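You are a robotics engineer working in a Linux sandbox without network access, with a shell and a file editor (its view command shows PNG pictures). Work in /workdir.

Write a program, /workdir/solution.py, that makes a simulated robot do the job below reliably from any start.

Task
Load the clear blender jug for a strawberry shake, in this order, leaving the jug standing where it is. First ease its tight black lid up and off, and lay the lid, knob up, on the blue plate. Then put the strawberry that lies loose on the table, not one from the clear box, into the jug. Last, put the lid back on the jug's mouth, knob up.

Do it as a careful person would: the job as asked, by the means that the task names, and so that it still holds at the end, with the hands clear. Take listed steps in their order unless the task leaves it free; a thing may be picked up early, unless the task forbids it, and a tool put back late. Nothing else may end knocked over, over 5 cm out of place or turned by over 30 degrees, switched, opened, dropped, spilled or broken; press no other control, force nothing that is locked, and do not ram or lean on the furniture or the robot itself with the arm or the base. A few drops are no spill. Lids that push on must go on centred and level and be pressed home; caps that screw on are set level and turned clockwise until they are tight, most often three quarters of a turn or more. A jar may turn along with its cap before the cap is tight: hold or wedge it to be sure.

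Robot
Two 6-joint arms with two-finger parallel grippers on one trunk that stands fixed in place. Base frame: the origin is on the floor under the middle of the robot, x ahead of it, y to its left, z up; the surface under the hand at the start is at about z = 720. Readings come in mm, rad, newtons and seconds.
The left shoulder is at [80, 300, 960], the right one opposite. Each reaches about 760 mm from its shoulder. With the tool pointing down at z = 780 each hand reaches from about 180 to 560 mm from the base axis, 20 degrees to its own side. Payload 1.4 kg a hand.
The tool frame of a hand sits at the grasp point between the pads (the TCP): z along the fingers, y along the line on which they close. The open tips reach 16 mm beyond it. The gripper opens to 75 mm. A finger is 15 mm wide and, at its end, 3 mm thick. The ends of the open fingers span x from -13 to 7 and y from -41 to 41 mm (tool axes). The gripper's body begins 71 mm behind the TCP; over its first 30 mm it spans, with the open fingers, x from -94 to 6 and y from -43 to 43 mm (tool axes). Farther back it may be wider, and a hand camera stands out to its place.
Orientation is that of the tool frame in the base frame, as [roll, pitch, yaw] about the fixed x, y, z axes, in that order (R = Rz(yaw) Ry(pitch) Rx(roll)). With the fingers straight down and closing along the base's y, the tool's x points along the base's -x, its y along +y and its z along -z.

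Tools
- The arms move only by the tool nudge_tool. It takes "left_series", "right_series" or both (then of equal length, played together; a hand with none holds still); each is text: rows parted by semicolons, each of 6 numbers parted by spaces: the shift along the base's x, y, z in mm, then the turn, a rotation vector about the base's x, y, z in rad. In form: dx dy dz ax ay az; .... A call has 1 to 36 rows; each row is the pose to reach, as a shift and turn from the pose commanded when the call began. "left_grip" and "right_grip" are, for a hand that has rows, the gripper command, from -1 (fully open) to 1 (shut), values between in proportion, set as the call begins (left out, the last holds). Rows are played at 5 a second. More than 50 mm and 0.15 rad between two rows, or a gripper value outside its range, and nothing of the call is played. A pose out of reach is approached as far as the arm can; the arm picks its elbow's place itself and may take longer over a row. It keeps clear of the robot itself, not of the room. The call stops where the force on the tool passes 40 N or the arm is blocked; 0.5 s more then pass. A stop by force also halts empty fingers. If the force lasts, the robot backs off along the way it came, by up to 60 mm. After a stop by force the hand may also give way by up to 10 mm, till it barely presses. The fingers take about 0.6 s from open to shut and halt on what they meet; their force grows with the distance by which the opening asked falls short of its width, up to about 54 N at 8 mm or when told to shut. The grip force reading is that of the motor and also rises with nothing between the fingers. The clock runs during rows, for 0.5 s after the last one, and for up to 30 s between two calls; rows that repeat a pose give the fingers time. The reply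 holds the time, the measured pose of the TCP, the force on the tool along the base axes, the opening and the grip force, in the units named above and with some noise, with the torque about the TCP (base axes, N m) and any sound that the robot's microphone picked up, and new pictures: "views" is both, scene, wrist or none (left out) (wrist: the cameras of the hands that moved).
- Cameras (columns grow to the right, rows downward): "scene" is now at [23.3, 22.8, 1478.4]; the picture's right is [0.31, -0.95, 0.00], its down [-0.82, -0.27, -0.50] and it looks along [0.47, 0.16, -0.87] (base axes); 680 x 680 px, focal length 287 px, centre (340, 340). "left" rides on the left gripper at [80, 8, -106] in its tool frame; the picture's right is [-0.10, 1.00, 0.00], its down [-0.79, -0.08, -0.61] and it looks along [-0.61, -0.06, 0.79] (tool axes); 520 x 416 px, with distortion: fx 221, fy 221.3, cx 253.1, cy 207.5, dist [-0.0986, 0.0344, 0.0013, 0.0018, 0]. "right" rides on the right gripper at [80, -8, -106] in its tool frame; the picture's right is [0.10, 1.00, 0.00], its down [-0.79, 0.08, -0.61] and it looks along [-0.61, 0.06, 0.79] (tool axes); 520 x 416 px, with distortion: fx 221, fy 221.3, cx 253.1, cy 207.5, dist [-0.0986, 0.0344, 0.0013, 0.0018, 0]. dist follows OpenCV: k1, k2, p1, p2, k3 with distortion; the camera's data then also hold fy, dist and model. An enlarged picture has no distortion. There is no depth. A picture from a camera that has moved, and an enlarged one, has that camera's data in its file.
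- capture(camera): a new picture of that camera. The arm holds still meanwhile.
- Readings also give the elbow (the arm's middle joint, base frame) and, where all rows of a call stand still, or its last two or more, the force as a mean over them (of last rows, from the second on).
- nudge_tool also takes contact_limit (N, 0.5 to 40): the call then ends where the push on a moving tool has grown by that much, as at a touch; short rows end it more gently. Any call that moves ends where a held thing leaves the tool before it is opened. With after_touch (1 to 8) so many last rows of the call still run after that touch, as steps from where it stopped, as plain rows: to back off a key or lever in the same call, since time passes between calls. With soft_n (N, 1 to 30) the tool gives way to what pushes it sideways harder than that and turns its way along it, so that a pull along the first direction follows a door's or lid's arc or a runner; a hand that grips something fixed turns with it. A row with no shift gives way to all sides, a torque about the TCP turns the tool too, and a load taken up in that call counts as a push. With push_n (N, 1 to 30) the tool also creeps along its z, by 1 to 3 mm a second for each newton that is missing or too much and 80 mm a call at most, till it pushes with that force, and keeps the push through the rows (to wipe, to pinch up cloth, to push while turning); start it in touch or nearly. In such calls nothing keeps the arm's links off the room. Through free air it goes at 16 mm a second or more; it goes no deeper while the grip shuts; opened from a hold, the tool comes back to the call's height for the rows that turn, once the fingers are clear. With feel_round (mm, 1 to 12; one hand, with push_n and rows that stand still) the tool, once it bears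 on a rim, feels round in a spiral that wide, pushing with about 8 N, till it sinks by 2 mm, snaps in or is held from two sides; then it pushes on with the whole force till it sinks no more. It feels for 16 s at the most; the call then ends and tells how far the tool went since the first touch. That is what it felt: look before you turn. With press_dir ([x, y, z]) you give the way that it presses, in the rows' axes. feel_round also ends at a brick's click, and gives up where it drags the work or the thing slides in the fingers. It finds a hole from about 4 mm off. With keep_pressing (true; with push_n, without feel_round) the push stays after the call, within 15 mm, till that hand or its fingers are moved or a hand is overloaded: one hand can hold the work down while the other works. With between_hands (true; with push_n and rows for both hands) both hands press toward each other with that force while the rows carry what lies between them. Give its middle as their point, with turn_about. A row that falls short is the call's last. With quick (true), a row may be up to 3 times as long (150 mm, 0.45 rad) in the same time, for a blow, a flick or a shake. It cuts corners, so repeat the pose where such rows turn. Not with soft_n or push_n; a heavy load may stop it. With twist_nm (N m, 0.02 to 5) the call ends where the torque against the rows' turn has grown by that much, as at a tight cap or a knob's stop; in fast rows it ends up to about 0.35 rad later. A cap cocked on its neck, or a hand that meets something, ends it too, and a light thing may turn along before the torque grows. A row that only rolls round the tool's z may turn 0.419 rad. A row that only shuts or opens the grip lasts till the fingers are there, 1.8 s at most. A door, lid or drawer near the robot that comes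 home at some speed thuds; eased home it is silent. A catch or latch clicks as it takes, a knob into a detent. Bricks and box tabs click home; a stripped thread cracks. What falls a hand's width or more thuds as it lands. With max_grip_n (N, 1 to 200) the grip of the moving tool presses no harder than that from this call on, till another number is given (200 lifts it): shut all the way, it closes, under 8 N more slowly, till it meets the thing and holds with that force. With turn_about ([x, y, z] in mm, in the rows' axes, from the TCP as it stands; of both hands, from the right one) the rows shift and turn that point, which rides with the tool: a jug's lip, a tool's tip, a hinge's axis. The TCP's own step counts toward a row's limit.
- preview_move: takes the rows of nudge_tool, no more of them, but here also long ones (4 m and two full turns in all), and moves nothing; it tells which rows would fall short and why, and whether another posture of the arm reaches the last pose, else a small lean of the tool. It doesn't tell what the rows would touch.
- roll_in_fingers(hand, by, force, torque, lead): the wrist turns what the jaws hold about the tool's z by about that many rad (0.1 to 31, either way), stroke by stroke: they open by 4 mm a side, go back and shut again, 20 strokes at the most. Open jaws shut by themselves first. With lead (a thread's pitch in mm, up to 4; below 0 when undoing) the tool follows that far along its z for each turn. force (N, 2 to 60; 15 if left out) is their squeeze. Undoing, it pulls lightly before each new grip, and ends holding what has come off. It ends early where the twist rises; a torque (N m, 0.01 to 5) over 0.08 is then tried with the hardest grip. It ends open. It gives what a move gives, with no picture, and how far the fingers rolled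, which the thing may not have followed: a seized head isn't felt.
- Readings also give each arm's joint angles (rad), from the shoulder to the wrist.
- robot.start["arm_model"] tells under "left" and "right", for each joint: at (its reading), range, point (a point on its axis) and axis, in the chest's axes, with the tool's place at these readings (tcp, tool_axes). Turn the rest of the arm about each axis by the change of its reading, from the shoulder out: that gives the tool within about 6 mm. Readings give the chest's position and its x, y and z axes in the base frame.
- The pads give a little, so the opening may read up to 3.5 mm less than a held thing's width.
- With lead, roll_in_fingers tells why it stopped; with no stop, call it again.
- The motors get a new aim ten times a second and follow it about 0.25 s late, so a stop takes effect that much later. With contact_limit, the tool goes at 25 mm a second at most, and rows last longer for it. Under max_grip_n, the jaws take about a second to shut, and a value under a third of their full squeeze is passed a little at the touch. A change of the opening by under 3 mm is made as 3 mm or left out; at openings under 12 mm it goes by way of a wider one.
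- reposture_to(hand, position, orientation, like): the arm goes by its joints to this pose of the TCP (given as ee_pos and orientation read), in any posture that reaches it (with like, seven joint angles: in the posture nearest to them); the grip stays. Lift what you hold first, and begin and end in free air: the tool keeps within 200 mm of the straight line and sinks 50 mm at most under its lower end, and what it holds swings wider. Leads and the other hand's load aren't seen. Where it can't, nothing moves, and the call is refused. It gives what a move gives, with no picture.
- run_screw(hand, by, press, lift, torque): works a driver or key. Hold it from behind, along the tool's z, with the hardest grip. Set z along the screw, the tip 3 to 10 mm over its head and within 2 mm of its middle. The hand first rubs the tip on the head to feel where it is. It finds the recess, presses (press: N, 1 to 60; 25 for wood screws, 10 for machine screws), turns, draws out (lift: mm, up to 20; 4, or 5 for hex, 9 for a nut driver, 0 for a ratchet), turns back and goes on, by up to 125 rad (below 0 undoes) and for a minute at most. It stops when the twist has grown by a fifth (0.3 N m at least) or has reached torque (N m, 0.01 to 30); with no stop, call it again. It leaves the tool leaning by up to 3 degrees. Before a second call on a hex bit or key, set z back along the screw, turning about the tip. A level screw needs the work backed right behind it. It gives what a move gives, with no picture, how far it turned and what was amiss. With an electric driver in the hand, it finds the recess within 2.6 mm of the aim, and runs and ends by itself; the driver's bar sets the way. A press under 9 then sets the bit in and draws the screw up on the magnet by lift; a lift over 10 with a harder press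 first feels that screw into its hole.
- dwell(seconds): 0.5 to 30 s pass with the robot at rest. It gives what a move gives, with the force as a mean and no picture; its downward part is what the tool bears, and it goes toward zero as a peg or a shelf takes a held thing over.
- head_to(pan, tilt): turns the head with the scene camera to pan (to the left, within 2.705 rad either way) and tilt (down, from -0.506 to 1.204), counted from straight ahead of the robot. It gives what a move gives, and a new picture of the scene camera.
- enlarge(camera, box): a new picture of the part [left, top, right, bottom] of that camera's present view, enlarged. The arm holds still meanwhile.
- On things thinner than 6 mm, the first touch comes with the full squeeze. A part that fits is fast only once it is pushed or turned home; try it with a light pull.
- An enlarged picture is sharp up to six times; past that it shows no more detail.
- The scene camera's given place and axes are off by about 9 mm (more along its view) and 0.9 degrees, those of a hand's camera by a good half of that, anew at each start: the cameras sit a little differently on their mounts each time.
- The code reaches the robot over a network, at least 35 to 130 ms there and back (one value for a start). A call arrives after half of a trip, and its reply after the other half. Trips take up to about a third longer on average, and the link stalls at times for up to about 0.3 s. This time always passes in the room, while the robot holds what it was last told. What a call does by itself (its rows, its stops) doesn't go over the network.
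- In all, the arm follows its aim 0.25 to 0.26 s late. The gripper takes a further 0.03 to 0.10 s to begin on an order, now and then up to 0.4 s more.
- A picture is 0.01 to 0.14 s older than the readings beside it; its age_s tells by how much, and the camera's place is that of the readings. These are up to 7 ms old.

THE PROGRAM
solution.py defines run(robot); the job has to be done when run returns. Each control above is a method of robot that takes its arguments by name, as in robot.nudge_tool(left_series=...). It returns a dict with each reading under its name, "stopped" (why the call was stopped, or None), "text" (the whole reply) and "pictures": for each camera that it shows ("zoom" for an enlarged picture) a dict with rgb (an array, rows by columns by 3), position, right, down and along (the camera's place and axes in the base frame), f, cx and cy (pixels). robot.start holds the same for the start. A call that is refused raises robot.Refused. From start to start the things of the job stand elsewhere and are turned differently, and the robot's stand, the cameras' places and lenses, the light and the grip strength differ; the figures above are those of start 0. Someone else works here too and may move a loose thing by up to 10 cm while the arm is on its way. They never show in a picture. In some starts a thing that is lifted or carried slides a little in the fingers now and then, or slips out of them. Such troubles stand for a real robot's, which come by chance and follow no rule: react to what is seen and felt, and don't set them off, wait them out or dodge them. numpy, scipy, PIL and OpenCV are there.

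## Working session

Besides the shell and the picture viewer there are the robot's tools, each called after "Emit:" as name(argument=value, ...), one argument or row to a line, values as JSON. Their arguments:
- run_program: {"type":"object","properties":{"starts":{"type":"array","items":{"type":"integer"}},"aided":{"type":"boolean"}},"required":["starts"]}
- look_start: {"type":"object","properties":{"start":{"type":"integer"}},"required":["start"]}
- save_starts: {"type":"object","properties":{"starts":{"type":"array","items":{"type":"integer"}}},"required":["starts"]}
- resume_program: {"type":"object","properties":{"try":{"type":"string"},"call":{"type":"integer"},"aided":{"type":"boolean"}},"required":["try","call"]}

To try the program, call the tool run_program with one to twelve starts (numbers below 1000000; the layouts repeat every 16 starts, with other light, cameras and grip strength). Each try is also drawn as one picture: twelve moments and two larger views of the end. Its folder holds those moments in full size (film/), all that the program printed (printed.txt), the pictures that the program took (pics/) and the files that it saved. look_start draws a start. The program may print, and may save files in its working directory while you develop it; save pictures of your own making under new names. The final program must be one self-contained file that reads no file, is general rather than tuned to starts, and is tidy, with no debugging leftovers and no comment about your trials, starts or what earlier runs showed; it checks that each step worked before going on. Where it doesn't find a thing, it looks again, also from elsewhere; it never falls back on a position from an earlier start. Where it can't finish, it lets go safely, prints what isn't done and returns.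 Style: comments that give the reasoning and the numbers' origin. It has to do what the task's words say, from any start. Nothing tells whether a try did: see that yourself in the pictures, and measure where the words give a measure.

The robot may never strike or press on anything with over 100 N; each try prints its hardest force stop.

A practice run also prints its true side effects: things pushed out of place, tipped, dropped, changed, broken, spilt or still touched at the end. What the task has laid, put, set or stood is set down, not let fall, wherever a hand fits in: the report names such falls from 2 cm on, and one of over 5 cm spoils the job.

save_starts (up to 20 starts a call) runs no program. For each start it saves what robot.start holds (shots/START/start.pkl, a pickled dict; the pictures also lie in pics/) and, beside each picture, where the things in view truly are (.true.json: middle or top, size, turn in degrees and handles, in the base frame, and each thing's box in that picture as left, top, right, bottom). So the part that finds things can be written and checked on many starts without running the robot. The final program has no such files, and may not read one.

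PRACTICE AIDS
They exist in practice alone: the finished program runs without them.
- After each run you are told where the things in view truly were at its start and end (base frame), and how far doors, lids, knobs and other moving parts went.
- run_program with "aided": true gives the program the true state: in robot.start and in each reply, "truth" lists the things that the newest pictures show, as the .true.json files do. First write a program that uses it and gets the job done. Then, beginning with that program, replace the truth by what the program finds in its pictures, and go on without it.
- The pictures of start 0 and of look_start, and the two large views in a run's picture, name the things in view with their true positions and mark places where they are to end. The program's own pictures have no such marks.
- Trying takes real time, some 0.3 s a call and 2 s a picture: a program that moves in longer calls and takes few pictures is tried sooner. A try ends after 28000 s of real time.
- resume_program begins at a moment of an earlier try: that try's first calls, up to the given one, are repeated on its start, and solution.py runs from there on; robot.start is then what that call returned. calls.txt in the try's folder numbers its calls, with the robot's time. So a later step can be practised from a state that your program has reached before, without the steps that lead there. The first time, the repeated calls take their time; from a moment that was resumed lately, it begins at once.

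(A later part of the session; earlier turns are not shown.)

```bash
cd /workdir; for s in 3 5 6; do echo == $s; grep -vE "^(left|right) t|^  #" runs/012_start$s/log.txt | cut -c1-120 | awk '/^lower/{printf "%s; ", substr($0,7); next} {print}' | sed -n '/^gauge/,$p' | grep -vE "^(near|find|foot)"; done
```

```text
== 3
gauge right [-9.   0.9  1.7] [-2.   1.   1.2]
hover [485.  -50.8 920.9] [-1.9  3.7] 0.88
gauge left [-7.7 -1.5 -4.1] [-2.6 -1.7  2.7]
hover [492.2 -45.1 921.8] [-0.1  0.1] 0.92
held [491.5 -46.4 922.3] [0.2 0.1] 0.92 slid [1.5 0.7 0.1] [-0.  0.]
ease [0.2 0.1 0. ] 0.48 0.52
held [402.5 174.  791.2] [-0.3 -0.6] 0.84 slid [ 0.3  0.5 -0.2] [-0.2 -0.2]
plate [411.4 174.5 720. ] 0.71
head lid [414.4 178.  792.8] [-1.2 -2.1] 0.67 offset [-11.9  -4.   -1.6] was [-7.4 -0.3 -2.7]
[-1.1  0.9  9.2] [-0.   0.3] 0.00; [-1.6  0.1  2.8] [0.1 0.5] 0.00; [ 2.7 -2.   0.7] [-0.3 -0.5] 0.00; [ 2.1 -1.3 -0.7] [-0.3 -0.4] 0.00; [-2.2  1.2 -4.5] [0.1 0.2] 1.50; [-0.7  0.5 -5.1] [ 0.2 -0.2] 0.00; [-0.3  0.7 -5.5] [ 0.1 -0.2] 1.50; [-0.2  0.8 -5.7] [ 0.2 -0.3] 3.00; find lid [413.9 184.  739. ] [418.4 185.9 734.3] [-0.7  0.4] 0.97
handle -171.00
in jug 0 
plan right [ 0.2  0.1 -1. ] -0.04 [ 0.5  0.2 -0.9]
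see berry [ 555.1 -227.4  742.8] [24.   1.3] 0.98
see berry [ 555.7 -229.3  741.5] [22.7  3.6] 0.90
miss [ 2.   4.4 48.5]
see berry [ 556.5 -229.7  741.6] [20.9  8.2] 0.68
miss [1.8 3.1 3.1]
release 25 20.00 0.00 0
release miss [0.6 0.4 3.5]
     #75 heard: thud
in jug 0.57 [ -27.7    8.  -148. ]
hover [406.6 179.9 731.8] [1.3 1.5] 0.80
held [403.9 179.5 732.4] [0.8 0.7] 0.77 slid [-0.9 -2.   0.1] [-0. -0.]
held [493.5 -43.4 981.1] [-0.7 -0.2] 0.95 slid [-0.2  0.4 -1.7] [-0.2  0.1]
held [490.  -46.3 952.3] [0.3 0.3] 0.91 slid [-0.6 -0.5 -0.1] [0.  0.1]
[-1.  -0.6 24.8] [0.2 0.2] 0.00; [-0.3 -0.9 15.9] [0. 0.] 0.00; [-0.6  0.4  7.8] [0.1 0.1] 0.00; [ 0.2 -0.6  4. ] [-0.1 -0.1] 0.00; [ 0.8 -1.2  1.2] [-0.2 -0.4] 0.00; [ 1.6 -0.4  1.1] [-0.3 -0.4] 0.00; [ 0.8 -0.2  0.3] [-0.3 -0.6] 1.50; [ 0.3 -0.3  0.1] [-0.2 -0.5] 3.00; [ 0.1  0.6 -0.8] [-0.  -0.2] 4.50; [ 0.1  0.6 -1.1] [-0.  -0.3] 6.00; [ 0.4  0.3 -2. ] [ 0.2 -0.3] 7.50; [ 0.1  0.2 -2.3] [ 0.2 -0.2] 9.00; find lid [501.8 -45.  925. ] [501.2 -46.2 925. ] [-0.1 -0.5] 0.96
end [ 2.1 -0.1  0. ] [-0.  0.]
== 5
gauge right [4.8 5.7 8.6] [-0.7  2.8  0.7]
hover [581.7  -3.4 925. ] [ 0.7 -0.1] 0.99
gauge left [ 8.9 -5.9  0.2] [ 0.4 -0.2 -0.4]
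hover [581.6  -4.1 925.5] [-0.1 -0.1] 0.98
held [581.1  -3.7 927.1] [ 0.1 -0.3] 0.90 slid [-0.2 -0.4  0.2] [-0.1  0. ]
ease [-0.1 -0.   0. ] 0.86 0.88
held [424.1 311.7 794.1] [0.2 0.5] 0.90 slid [-0.1 -0.5 -0.3] [0.2 0.3]
plate [419.2 317.5 720. ] 0.58
head lid [409.4 308.8 792.7] [-1.2 -0.3] 0.62 offset [14.7  2.8  1.4] was [ 8.4 -5.1  2.1]
[0.6 0.6 8.9] [-0.2 -0.2] 0.00; [2.1 0.7 3.3] [-0.2 -0.3] 0.00; [3.7 0.1 2.3] [ 0.1 -0.7] 0.00; [-1.8  0.2 -3.6] [0.2 0.5] 1.50; [ 2.3  1.8 -3.2] [ 0.2 -0.5] 0.00; [ 1.9  1.3 -3.6] [ 0.3 -0.4] 1.50; [ 1.6  0.3 -3.8] [ 0.3 -0.5] 3.00; find lid [417.9 315.7 739. ] [410.8 311.  745.7] [ 1.  -5.2] 0.82
handle -90.00
in jug 0 
plan right [ 0.  0. -1.] -0.00 [ 0.2  0.1 -1. ]
see berry [409.8 -90.6 749.9] [148.2   1. ] 0.98
see berry [410.9 -90.5 744.7] [146.8   5.2] 0.98
miss [ 2.2  1.5 50.6]
see berry [408.4 -91.  744.6] [146.4   8.5] 0.76
miss [ 1.1  1.7 -0.6]
release 15 40.00 0.00 0
release miss [-0.2 -0.5  0.5]
     #71 heard: thud
in jug 0.71 [ -20.4  -14.6 -148. ]
hover [437.9 322.  735.3] [0.6 0.6] 0.92
held [436.4 322.3 735.9] [1.1 0.5] 0.71 slid [-0.1  1.6  0.1] [ 0.1 -0. ]
held [580.6  -1.6 991.6] [-0.8 -1.2] 0.81 slid [0.2 0.8 0.1] [-0.4  0. ]
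held [582.3  -3.3 957.5] [0.1 0.3] 0.91 slid [ 0.1 -0.2  0.1] [ 0.  -0.1]
[-0.   1.5 15.8] [0.3 0.8] 0.00; [-1.1  0.1  5.1] [0.3 0.4] 0.00; [-0.7 -0.3  1.3] [ 0.2 -0.1] 0.00; [ 0.5 -1.3  0.2] [-0.  -0.3] 0.00; [0.2 0.4 0.4] [-0.1 -0.3] 1.50; [-1.2 -0.6 -0.6] [ 0.  -0.2] 3.00; [-1.7 -0.5 -1. ] [ 0.1 -0. ] 4.50; [-1.4  0.7 -2.2] [0.1 0. ] 6.00; [-2.   0.2 -2.5] [0.3 0.2] 7.50; [-1.9  0.  -2.8] [0.4 0.4] 9.00; find lid [571.4   2.3 925. ] [571.4   2.  925.1] [-0.8  0.1] 0.93
end [-1.4  0.6  0.1] [0. 0.]
== 6
gauge right [-6.4 -0.5  3.2] [ 1.7  1.1 -1. ]
hover [411.6 -46.6 924.1] [-1.5  1.4] 0.98
gauge left [-4.  -6.  -1.3] [-1.5  0.   1.5]
hover [413.8 -43.8 923.8] [-0.1 -0.1] 1.00
held [412.9 -43.4 924.2] [ 0.1 -0.1] 0.92 slid [-0.6 -0.5 -0. ] [-0.  0.]
ease [ 0.1 -0.1  0. ] 0.74 0.68
held [445.9 333.7 795.7] [-0.  -0.6] 0.87 slid [ 0.4  0.4 -0.1] [0.  0.1]
plate [446.4 339.5 720. ] 0.50
head lid [450.5 340.  798.7] [-0.5 -1.3] 0.59 offset [-4.6 -6.3 -3. ] was [-4.8 -5.1 -0.8]
[-4.8  0.1  7.7] [-0.1  0.9] 0.00; [2.5 0.  2.7] [ 0.  -0.4] 0.00; [3.9 0.  1.9] [ 0.1 -0.7] 0.00; [ 3.4 -0.5  1.8] [ 0.2 -0.8] 1.50; [3.1 0.1 1.3] [ 0.1 -0.6] 3.00; find lid [450.1 341.4 739. ] [436.1 331.6 754.5] [ 2.2 -5.2] 0.79
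handle -27.00
in jug 0 
plan right [ 0.  0. -1.] -0.00 [ 0.3  0.  -1. ]
see berry [ 421.  -254.7  746.6] [35.2  2.5] 0.95
see berry [ 420.7 -254.5  744.6] [34.6  3.1] 0.95
miss [ 5.4  3.  51.2]
see berry [ 420.7 -254.2  742. ] [32.9  7.3] 0.88
miss [-0.5 -0.4  1.6]
release 25 15.00 0.00 0
release miss [-0.2  1.   0.3]
     #70 heard: thud
in jug 0.36 [ -17.9  -14.6 -148. ]
hover [446.7 332.4 735.3] [0.9 0.3] 0.68
held [445.4 335.3 736.6] [0.7 0.3] 0.72 slid [-0.1  0.6 -0. ] [-0.  -0.1]
held [412.2 -38.9 987.2] [-0.9 -0.8] 0.94 slid [-1.   0.2 -0.2] [-0.2  0.2]
held [413.7 -44.4 960.9] [-0.3 -0.2] 0.93 slid [-0.4 -0.1 -0.3] [-0.1  0.1]
[-0.2 -0.8 28.4] [0.1 0.2] 0.00; [-0.8 -0.8 22.4] [0.  0.3] 0.00; [-1.3  0.8 12.8] [0.2 0.3] 0.00; [ 0.5 -0.  10.7] [-0.  -0.3] 0.00; [1.  0.1 5.8] [-0.1 -0.2] 0.00; [ 0.5 -0.1  0.7] [-0.1 -0.3] 0.00; [ 0.6 -1.1  0.5] [-0.2 -0.3] 0.00; [ 0.2 -1.1 -0. ] [-0.1 -0.3] 1.50; [ 1.2  0.1 -0.4] [-0.1 -0.2] 3.00; [-0.  -0.9 -1.4] [ 0.  -0.1] 4.50; [ 0.7 -0.3 -1.8] [ 0.  -0.1] 6.00; [ 0.5 -0.3 -2.3] [ 0.1 -0.1] 7.50; [ 0.3 -0.6 -2.7] [0.3 0.1] 9.00; find lid [420.6 -39.1 925. ] [420.2 -40.8 925. ] [0.5 0.1] 0.93
end [ 2.3 -2.3  0. ] [-0.   0.1]
```

```bash
cd /workdir && ls -la . dev runs | head -100 && cat dev/build.sh && cat dev/vis.py
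```

```text
.:
total 84
drwxr-xr-x  7 agent agent  4096 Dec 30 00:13 .
drwxr-xr-x 22 root  root   4096 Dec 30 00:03 ..
drwxr-xr-x  3 agent agent  4096 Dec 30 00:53 dev
drwxr-xr-x  2 agent agent  4096 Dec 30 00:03 pics
drwxr-xr-x 24 agent agent  4096 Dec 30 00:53 runs
drwxr-xr-x 18 agent agent  4096 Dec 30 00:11 shots
-rw-r--r--  1 agent agent 54437 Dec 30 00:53 solution.py
drwxr-xr-x  3 agent agent  4096 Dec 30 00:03 start0

dev:
total 11444
drwxr-xr-x 3 agent agent    4096 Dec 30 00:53 .
drwxr-xr-x 7 agent agent    4096 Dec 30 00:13 ..
-rw-r--r-- 1 agent agent    4730 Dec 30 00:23 base.py
-rw-r--r-- 1 agent agent     129 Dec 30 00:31 build.sh
-rw-r--r-- 1 agent agent 1381286 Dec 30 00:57 m.png
-rw-r--r-- 1 agent agent 2417110 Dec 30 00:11 m0.png
-rw-r--r-- 1 agent agent 2904245 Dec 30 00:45 m1.png
-rw-r--r-- 1 agent agent 2393306 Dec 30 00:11 m2.png
-rw-r--r-- 1 agent agent 2505315 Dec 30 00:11 m3.png
-rw-r--r-- 1 agent agent   36627 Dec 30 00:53 main.py
-rw-r--r-- 1 agent agent     422 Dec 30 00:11 mont.py
drwxr-xr-x 2 agent agent    4096 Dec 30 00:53 old
-rw-r--r-- 1 agent agent    1024 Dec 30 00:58 t.py
-rw-r--r-- 1 agent agent    2430 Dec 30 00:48 t2.py
-rw-r--r-- 1 agent agent     550 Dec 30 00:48 t3.py
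-rw-r--r-- 1 agent agent    1527 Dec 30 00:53 tail.py
-rw-r--r-- 1 agent agent     793 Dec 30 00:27 util.py
-rw-r--r-- 1 agent agent   16283 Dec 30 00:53 vis.py

runs:
total 96
drwxr-xr-x 24 agent agent 4096 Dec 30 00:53 .
drwxr-xr-x  7 agent agent 4096 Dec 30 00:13 ..
drwxr-xr-x  4 agent agent 4096 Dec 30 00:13 002_start14
drwxr-xr-x  4 agent agent 4096 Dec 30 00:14 003_start14
drwxr-xr-x  4 agent agent 4096 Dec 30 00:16 004_start14
drwxr-xr-x  4 agent agent 4096 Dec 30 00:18 005_start14
drwxr-xr-x  4 agent agent 4096 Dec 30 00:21 006_start14
drwxr-xr-x  4 agent agent 4096 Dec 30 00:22 007_start14
drwxr-xr-x  4 agent agent 4096 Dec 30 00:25 008_start14
drwxr-xr-x  4 agent agent 4096 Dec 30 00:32 009_start2
drwxr-xr-x  4 agent agent 4096 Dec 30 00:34 010_start0
drwxr-xr-x  4 agent agent 4096 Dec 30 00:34 010_start1
drwxr-xr-x  4 agent agent 4096 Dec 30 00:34 010_start12
drwxr-xr-x  4 agent agent 4096 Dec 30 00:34 010_start5
drwxr-xr-x  4 agent agent 4096 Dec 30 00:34 010_start7
drwxr-xr-x  4 agent agent 4096 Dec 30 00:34 010_start9
drwxr-xr-x  4 agent agent 4096 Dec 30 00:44 011_start0
drwxr-xr-x  4 agent agent 4096 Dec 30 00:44 011_start2
drwxr-xr-x  4 agent agent 4096 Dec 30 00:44 011_start4
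drwxr-xr-x  4 agent agent 4096 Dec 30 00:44 011_start9
drwxr-xr-x  4 agent agent 4096 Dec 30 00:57 012_start1
drwxr-xr-x  4 agent agent 4096 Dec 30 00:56 012_start3
drwxr-xr-x  4 agent agent 4096 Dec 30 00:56 012_start5
drwxr-xr-x  4 agent agent 4096 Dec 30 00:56 012_start6
cd /workdir; cat dev/vis.py dev/main.py dev/tail.py > solution.py; python3 -c "import ast;ast.parse(open('solution.py').read())"
"""Load the blender jug: lid onto the plate, strawberry into the jug, lid back on.

The head camera finds the things and checks the result of each step. Its picture and the
arms' readings disagree by a centimetre or two, so the hand cameras guide every grasp, and
each arm first looks at the seated lid to learn where the jug's mouth is in its own readings.
All things are located by fitting the outline of a body of revolution to a picture.
Units are mm, rad and N; poses are in the base frame.
"""
import cv2
import numpy as np
from scipy.spatial.transform import Rotation

UP = np.array([0.0, 0.0, 1.0])


def turn(vector):
    return Rotation.from_rotvec(vector).as_matrix()


def turn_of(matrix):
    return Rotation.from_matrix(matrix).as_rotvec()


def unit(vector):
    return np.asarray(vector, float) / np.linalg.norm(vector, axis=-1, keepdims=True)


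def level_direction(angle):
    return np.stack([np.cos(angle), np.sin(angle), 0 * angle], -1)


def apart(a, b):
    """The horizontal distance between two places."""
    return np.hypot(a[0] - b[0], a[1] - b[1])


def revolve(profile, count=90):
    """Points of a body of revolution about z, from (radius, height) pairs."""
    around = level_direction(np.linspace(0, 2 * np.pi, count, endpoint=False))
    return np.vstack([radius * around + height * UP for radius, height in profile])


def grid(x, y, step, heights=(0,)):
    return np.array([[a, b, c] for a in np.arange(-x, x + 1, step)
                     for b in np.arange(-y, y + 1, step) for c in heights], float)


def block(low, high):
    """Points that fill a box, at most 12 mm apart."""
    ticks = [np.linspace(a, b, int(np.ceil((b - a) / 12)) + 1) for a, b in zip(low, high)]
    return np.stack(np.meshgrid(*ticks), -1).reshape(-1, 3)


# ---------------------------------------------------------------------------------------
# Shapes. The table's height is given; the things' sizes are measured from their pictures.

TABLE = 720.0
JUG_HEIGHT = 205.0
MOUTH = TABLE + JUG_HEIGHT
WALL_RADIUS = 66.5   # middle of the jug's 3 mm wall
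FOOT_RADIUS = 51.0   # the dark ring that the jug stands on
# Centre line of the 18 mm handle, from the middle of the mouth, when it points along x.
HANDLE = np.array([[r, 0, -depth] for r, depth in [
    (76, 28), (86, 28), (96, 29), (105, 37), (108, 50), (107, 65),
    (106, 80), (105, 95), (103, 108), (95, 119), (84, 122), (74, 122)]], float)
HANDLE_RADIUS = 9.0

# The lid's origin is the middle of the face that rests on the jug's rim. It is split into
# convex parts: top, knob and the skirt that goes into the mouth (with 3 mm of play).
# A lid pose is (x, y, z, lean about x, lean about y).
LID = [revolve([(73.5, 0.4), (73.5, 8.2), (72.3, 10.3), (70.6, 11.2), (24, 16)]),
       revolve([(24.6, 16), (24.6, 21.9), (22.9, 24.6), (18, 25.2)], 30),
       revolve([(62, 0), (62, -12.5)])]
KNOB_FOOT = 16.0      # the knob is only 9 mm tall, so the fingertips go right down to its foot
LID_ON_PLATE = 19.0   # the skirt's depth plus the thickness of the plate's floor
PLATE = [revolve([(99, 17), (99, 20)])]

# The strawberry is a blunt cone along x with its origin in the widest ring, near the leaves.
# A strawberry pose is (x, y, z, yaw, pitch).
BERRY = [revolve([(3, -36), (7, -34), (12, -28), (15.6, -21), (19.3, -13), (21.4, -7), (22.3, -3),
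                  (22.3, 1), (21.8, 5), (20.3, 9), (14, 12)], 24)[:, [2, 0, 1]]]
BERRY_RADIUS = 22.0
BERRY_AREA = 1500.0   # of its outline, in mm^2
BERRY_IN_JUG = 57.0   # height of its middle over the table when it lies on the jug's floor

# The middle and the half sizes of the part of the table that the arms can work on.
WORK_MIDDLE = np.array([520.0, 0.0, 0.0])
WORK_HALF = (280, 600)


def lid_rotation(pose):
    return turn([pose[3], pose[4], 0.0])


def berry_rotation(pose):
    return turn(pose[3] * UP) @ turn([0.0, pose[4], 0.0])


# ---------------------------------------------------------------------------------------
# Seeing

class View:
    """One picture with its camera; shift corrects the camera's place."""

    def __init__(self, picture, shift=(0, 0, 0)):
        self.rgb = np.asarray(picture["rgb"])
        self.size = np.array(self.rgb.shape[1::-1])
        self.eye = np.asarray(picture["position"], float) + shift
        self.axes = Rotation.from_matrix([picture["right"], picture["down"], picture["along"]]).as_matrix()
        self.f = np.array([picture["f"], picture.get("fy") or picture["f"]], float)
        self.centre = np.array([picture["cx"], picture["cy"]], float)
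        self.dist = np.zeros(5) if picture.get("dist") is None else np.asarray(picture["dist"], float)

    def pixel(self, points):
        local = (np.asarray(points, float) - self.eye) @ self.axes.T
        depth = np.maximum(local[..., 2], 1.0)
        x, y = local[..., 0] / depth, local[..., 1] / depth
        k1, k2, p1, p2, k3 = self.dist
        r2 = x * x + y * y
        gain = 1 + r2 * (k1 + r2 * (k2 + r2 * k3))
        bent = np.stack([x * gain + 2 * p1 * x * y + p2 * (r2 + 2 * x * x),
                         y * gain + p1 * (r2 + 2 * y * y) + 2 * p2 * x * y], -1)
        return bent * self.f + self.centre

    def ray(self, pixels):
        flat = (np.reshape(pixels, (-1, 1, 2)) - self.centre) / self.f
        xy = cv2.undistortPoints(flat, np.eye(3), self.dist).reshape(np.shape(pixels))
        return unit(np.concatenate([xy, np.ones_like(xy[..., :1])], -1) @ self.axes)

    def on_plane(self, pixels, z):
        ray = self.ray(pixels)
        return self.eye + ray * (z - self.eye[2]) / np.minimum(ray[..., 2:], -1e-6)

    def pixel_area(self, point):
        """How many mm^2 a pixel covers at that point, square to the line of sight."""
        a, b, c = self.ray(self.pixel(point) + np.array([[0, 0], [1, 0], [0, 1]]))
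        return np.linalg.norm(np.cross(b - a, c - a)) * np.sum((point - self.eye) ** 2)

    def shows(self, pixels):
        return np.all((pixels >= 2) & (pixels < self.size - 3), -1)

    # The colour measures are ratios, so that exposure and shadows hardly change them.
    # The 20 grey levels added to each divisor keep the grain of dark pixels from counting.

    def channels(self):
        return cv2.GaussianBlur(self.rgb.astype(np.float32), (0, 0), 0.7).transpose(2, 0, 1)

    def lightness(self):
        """Low on black things; higher on anything that is brighter or has a colour."""
        rgb = self.channels() + 20
        return np.log(rgb.max(0)) + 1 - rgb.min(0) / rgb.max(0)

    def blueness(self):
        r, _, b = self.channels()
        return (b - r) / (b + 20)

    def redness(self):
        r, g, b = self.channels()
        return (r - np.maximum(g, b)) / (r + 20)

    def blackness(self):
        """1 on dark pixels without colour, falling to 0 on bright or coloured ones."""
        colour = np.maximum(self.blueness(), self.redness())
        return np.clip((150 - self.channels().max(0)) / 60, 0, 1) * np.clip((0.4 - colour) / 0.15, 0, 1)


def sample(image, pixels):
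    """The image's values at these pixels, in batches that cv2.remap can take."""
    where = np.asarray(pixels, np.float32).reshape(-1, pixels.shape[-2], 2)
    values = [cv2.remap(image, where[i:i + 30000], None, cv2.INTER_LINEAR, borderMode=cv2.BORDER_REPLICATE)
              for i in range(0, len(where), 30000)]
    return np.vstack(values).reshape(pixels.shape[:-1])


def edge_offsets(image, pixels, normals, reach):
    """For each outline point: how far out along its normal the image steps up, and by how much.

    A step has to be sharp and to last for 6 pixels, which rules out thin highlights.
    """
    n = 12
    steps = np.arange(-reach - 6.5, reach + 6.6, 0.5)
    side = normals[:, ::-1] * [1, -1]
    lines = pixels[:, None] + normals[:, None] * steps[:, None]
    profile = sum(sample(image, lines + side[:, None] * k) for k in (-1, 0, 1)) / 3
    window = np.lib.stride_tricks.sliding_window_view(profile, 2 * n + 1, axis=1)
    sharp = window[..., n + 2] - window[..., n - 2]
    lasting = window[..., n + 3:].min(-1) - np.median(window[..., :n - 1], -1)
    steps = steps[n:-n]
    merit = np.sqrt(np.maximum(sharp, 0) * np.maximum(lasting, 0)) * (1 - 0.5 * (steps / reach) ** 2)
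    best = 1 + np.argmax(merit[:, 1:-1], 1)
    each = np.arange(len(best))
    a, b, c = (sharp[each, best + k] for k in (-1, 0, 1))
    between = np.clip((a - c) / np.minimum(2 * (a - 2 * b + c), -1e-6), -1, 1)
    return steps[best] + 0.5 * between, np.minimum(b, lasting[each, best])


def fit_edges(view, image, outline, start, spread, reaches):
    """Moves a model's outline onto the image's edges by robust least squares.

    outline(values) gives a function that places the outline's points, and their normals in
    the picture. spread is how far each value is expected from start; reaches is the search
    range in pixels of each round. Returns the values and the share of the outline that lies
    on an edge, which is the measure of whether the thing is really there.
    """
    start, spread = np.asarray(start, float), np.asarray(spread, float)
    values = start.copy()
    for reach in reaches:
        place, normals = outline(values)
        pixels = view.pixel(place(values))
        offsets, rise = edge_offsets(image, pixels, normals, reach)
        trust = np.clip(rise / 0.1 - 1, 0, 1) * view.shows(pixels)   # steps under 0.1 are grain
        slopes = 100 * np.stack([np.sum((view.pixel(place(values + d)) - pixels) * normals, 1)
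                                 for d in np.diag(spread / 100)], 1)
        step = np.zeros(len(values))
        for width in (reach, reach / 2, reach / 3, max(reach / 4, 0.7)):
            weighted = slopes.T * trust / (1 + ((offsets - slopes @ step) / width) ** 2) ** 2
            step = np.linalg.solve(weighted @ slopes + np.eye(len(values)),
                                   weighted @ offsets + (start - values) / spread)
        values += step * spread
    on_edge = (np.abs(offsets - slopes @ step) < 1.2) & (trust > 0.3)
    LOG_OUTLINE(pixels, on_edge)
    return values, on_edge.mean()


def outward_normals(curve, tangents):
    normals = unit(tangents)[:, ::-1] * [1, -1]
    return normals * np.sign(np.sum(normals * (curve - curve.mean(0))))


def silhouette(view, points):
    """Which points of a convex body form its outline, and the outline's normals."""
    pixels = view.pixel(points)
    index = cv2.convexHull(pixels.astype(np.float32), returnPoints=False).ravel()
    hull = pixels[index]
    return index, outward_normals(hull, np.roll(hull, -1, 0) - np.roll(hull, 1, 0))


def fit_body(view, image, parts, rotation, start, spread, reach):
    """Fits a body made of convex parts that is lower in the image than its surroundings."""
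    def outline(values):
        placed = [part @ rotation(values).T + values[:3] for part in parts]
        found = [silhouette(view, points) for points in placed]
        hulls = [view.pixel(points[index]).astype(np.float32) for points, (index, _) in zip(placed, found)]
        free = np.array([all(cv2.pointPolygonTest(other, p.tolist(), True) < -1.5
                             for other in hulls if other is not hull) for hull in hulls for p in hull])
        points = np.vstack([part[index] for part, (index, _) in zip(parts, found)])[free]
        return (lambda v: points @ rotation(v).T + v[:3]), np.vstack([n for _, n in found])[free]

    reach = max(4, int(reach * view.f[0] / np.linalg.norm(start[:3] - view.eye)))
    reaches = (reach, max(4, reach * 2 // 3), max(4, reach // 2), 4, 3, 3, 2)
    return fit_edges(view, image, outline, start, spread, reaches)


def fit_disc(view, image, inside, parts, guess, shifts, spread, band):
    """Tries a lid or plate at all shifts from the guessed pose and refines the four best.

    A place scores where the image rises across the rim (sampled band mm to either side)
    and has the right colour, told by inside, within it.
    """
    soft = cv2.GaussianBlur(image, (0, 0), max(0.6, 0.25 * band * view.f[0] / np.linalg.norm(guess[:3] - view.eye)))
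    body = parts[0] @ lid_rotation(guess).T
    index, _ = silhouette(view, body + guess[:3])
    rim = body[index][np.linspace(0, len(index) - 1, 40).astype(int)]
    outward = unit(rim * [1, 1, 0]) * band
    places = guess[:3] + shifts[:, None]
    inner, outer = view.pixel(places + rim - outward), view.pixel(places + rim + outward)
    rise = np.clip((sample(soft, outer) - sample(soft, inner)) / 0.4, 0, 1)
    core = sample(inside, view.pixel(places + rim[::2] * [0.6, 0.6, 1])).mean(1)
    score = np.where(view.shows(outer), rise * sample(inside, inner), 0.2).mean(1) * (0.5 + 0.5 * core)
    fits = []
    for _ in range(min(4, len(shifts))):
        best = shifts[np.argmax(score)]
        score[np.linalg.norm(shifts - best, axis=1) < 1.5 * band] = -1
        fits.append(fit_body(view, image, parts, lid_rotation, guess + np.r_[best, 0, 0], spread, 1.6 * band))
    return max(fits, key=lambda fit: fit[1])


FREE = (10, 10, 10, 0.08, 0.08)     # spread of a disc whose height and lean are open
FLAT = (10, 10, 0.1, 0.001, 0.001)  # and of one that lies level at a known height


def fit_lid(view, guess, shifts, spread=FREE):
    return fit_disc(view, view.lightness(), view.blackness(), LID, guess, shifts, spread, band=5)


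def fit_plate(view, guess, shifts):
    blue = view.blueness()   # about 0.6 on the plate; at most 0.25 on white in bluish light
    pose, match = fit_disc(view, -blue, np.clip((blue - 0.25) / 0.15, 0, 1), PLATE,
                           np.r_[guess, 0, 0], shifts, FLAT, band=8)
    return pose[:3], match


def fit_foot(view, guess, across):
    """Fits the near arc of the jug's foot, the one edge of the jug not seen through glass."""
    image = view.lightness()
    toward = view.eye - guess
    arc = level_direction(np.arctan2(toward[1], toward[0]) + np.radians(np.linspace(-80, 80, 50)))
    places = guess + grid(across, across, 2)
    soft = cv2.GaussianBlur(image, (0, 0), 1.5)
    on_foot = view.pixel(places[:, None] + FOOT_RADIUS * arc + 9 * UP)
    on_table = view.pixel(places[:, None] + (FOOT_RADIUS + 5) * arc)
    rise = np.clip((sample(soft, on_table) - sample(soft, on_foot)) / 0.4, 0, 1)
    start = places[np.argmax((rise * sample(view.blackness(), on_foot)).mean(1))]

    def place(values):
        return FOOT_RADIUS * arc + np.r_[values, guess[2]]

    def outline(values):
        pixels = view.pixel(place(values))
        return place, outward_normals(pixels, np.gradient(pixels, axis=0))

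    values, match = fit_edges(view, image, outline, start[:2], (5, 5), (6, 4, 3, 2))
    return np.r_[values, guess[2]], match


def fit_handle(view, mouth):
    """The handle's centre line: of all ways it could point, the darkest. Needs the lid off."""
    image = cv2.GaussianBlur(view.lightness(), (0, 0), 5)
    lines = np.array([HANDLE @ turn(yaw * UP).T for yaw in np.radians(np.arange(0, 360, 3))])
    return lines[np.argmin(sample(image, view.pixel(mouth + lines)).mean(1))]


def red_spots(view, z):
    """The red patches of a picture, as places at height z with their areas in strawberries."""
    red = (view.redness() > 0.33).astype(np.uint8)   # about half of a strawberry's redness
    _, _, stats, middles = cv2.connectedComponentsWithStats(red)
    spots = []
    for pixels, middle in zip(stats[1:, cv2.CC_STAT_AREA], middles[1:]):
        place = view.on_plane(middle, z)
        if pixels >= 12 and np.all(np.abs(place - WORK_MIDDLE)[:2] < WORK_HALF):
            spots.append((place, pixels * view.pixel_area(place) / BERRY_AREA))
    return spots


def lone_berries(view, z):
    """Places of red patches of one strawberry's size. Those in the box have red neighbours."""
    spots = red_spots(view, z)
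    return [place for place, size in spots if 0.4 < size < 1.7
            and sum(area for other, area in spots if apart(other, place) < 70) < 1.9]


def fit_berry(view, place, yaws, height_spread):
    """Fits the strawberry to a red patch; the patch's middle lies 7 mm tipward of the widest ring."""
    image = -view.redness()
    fits = [fit_body(view, image, BERRY, berry_rotation, np.r_[place + 7 * level_direction(yaw), yaw, 0],
                     (10, 10, height_spread, 0.4, 0.1), reach=8) for yaw in yaws]
    return max(fits, key=lambda fit: fit[1])
```

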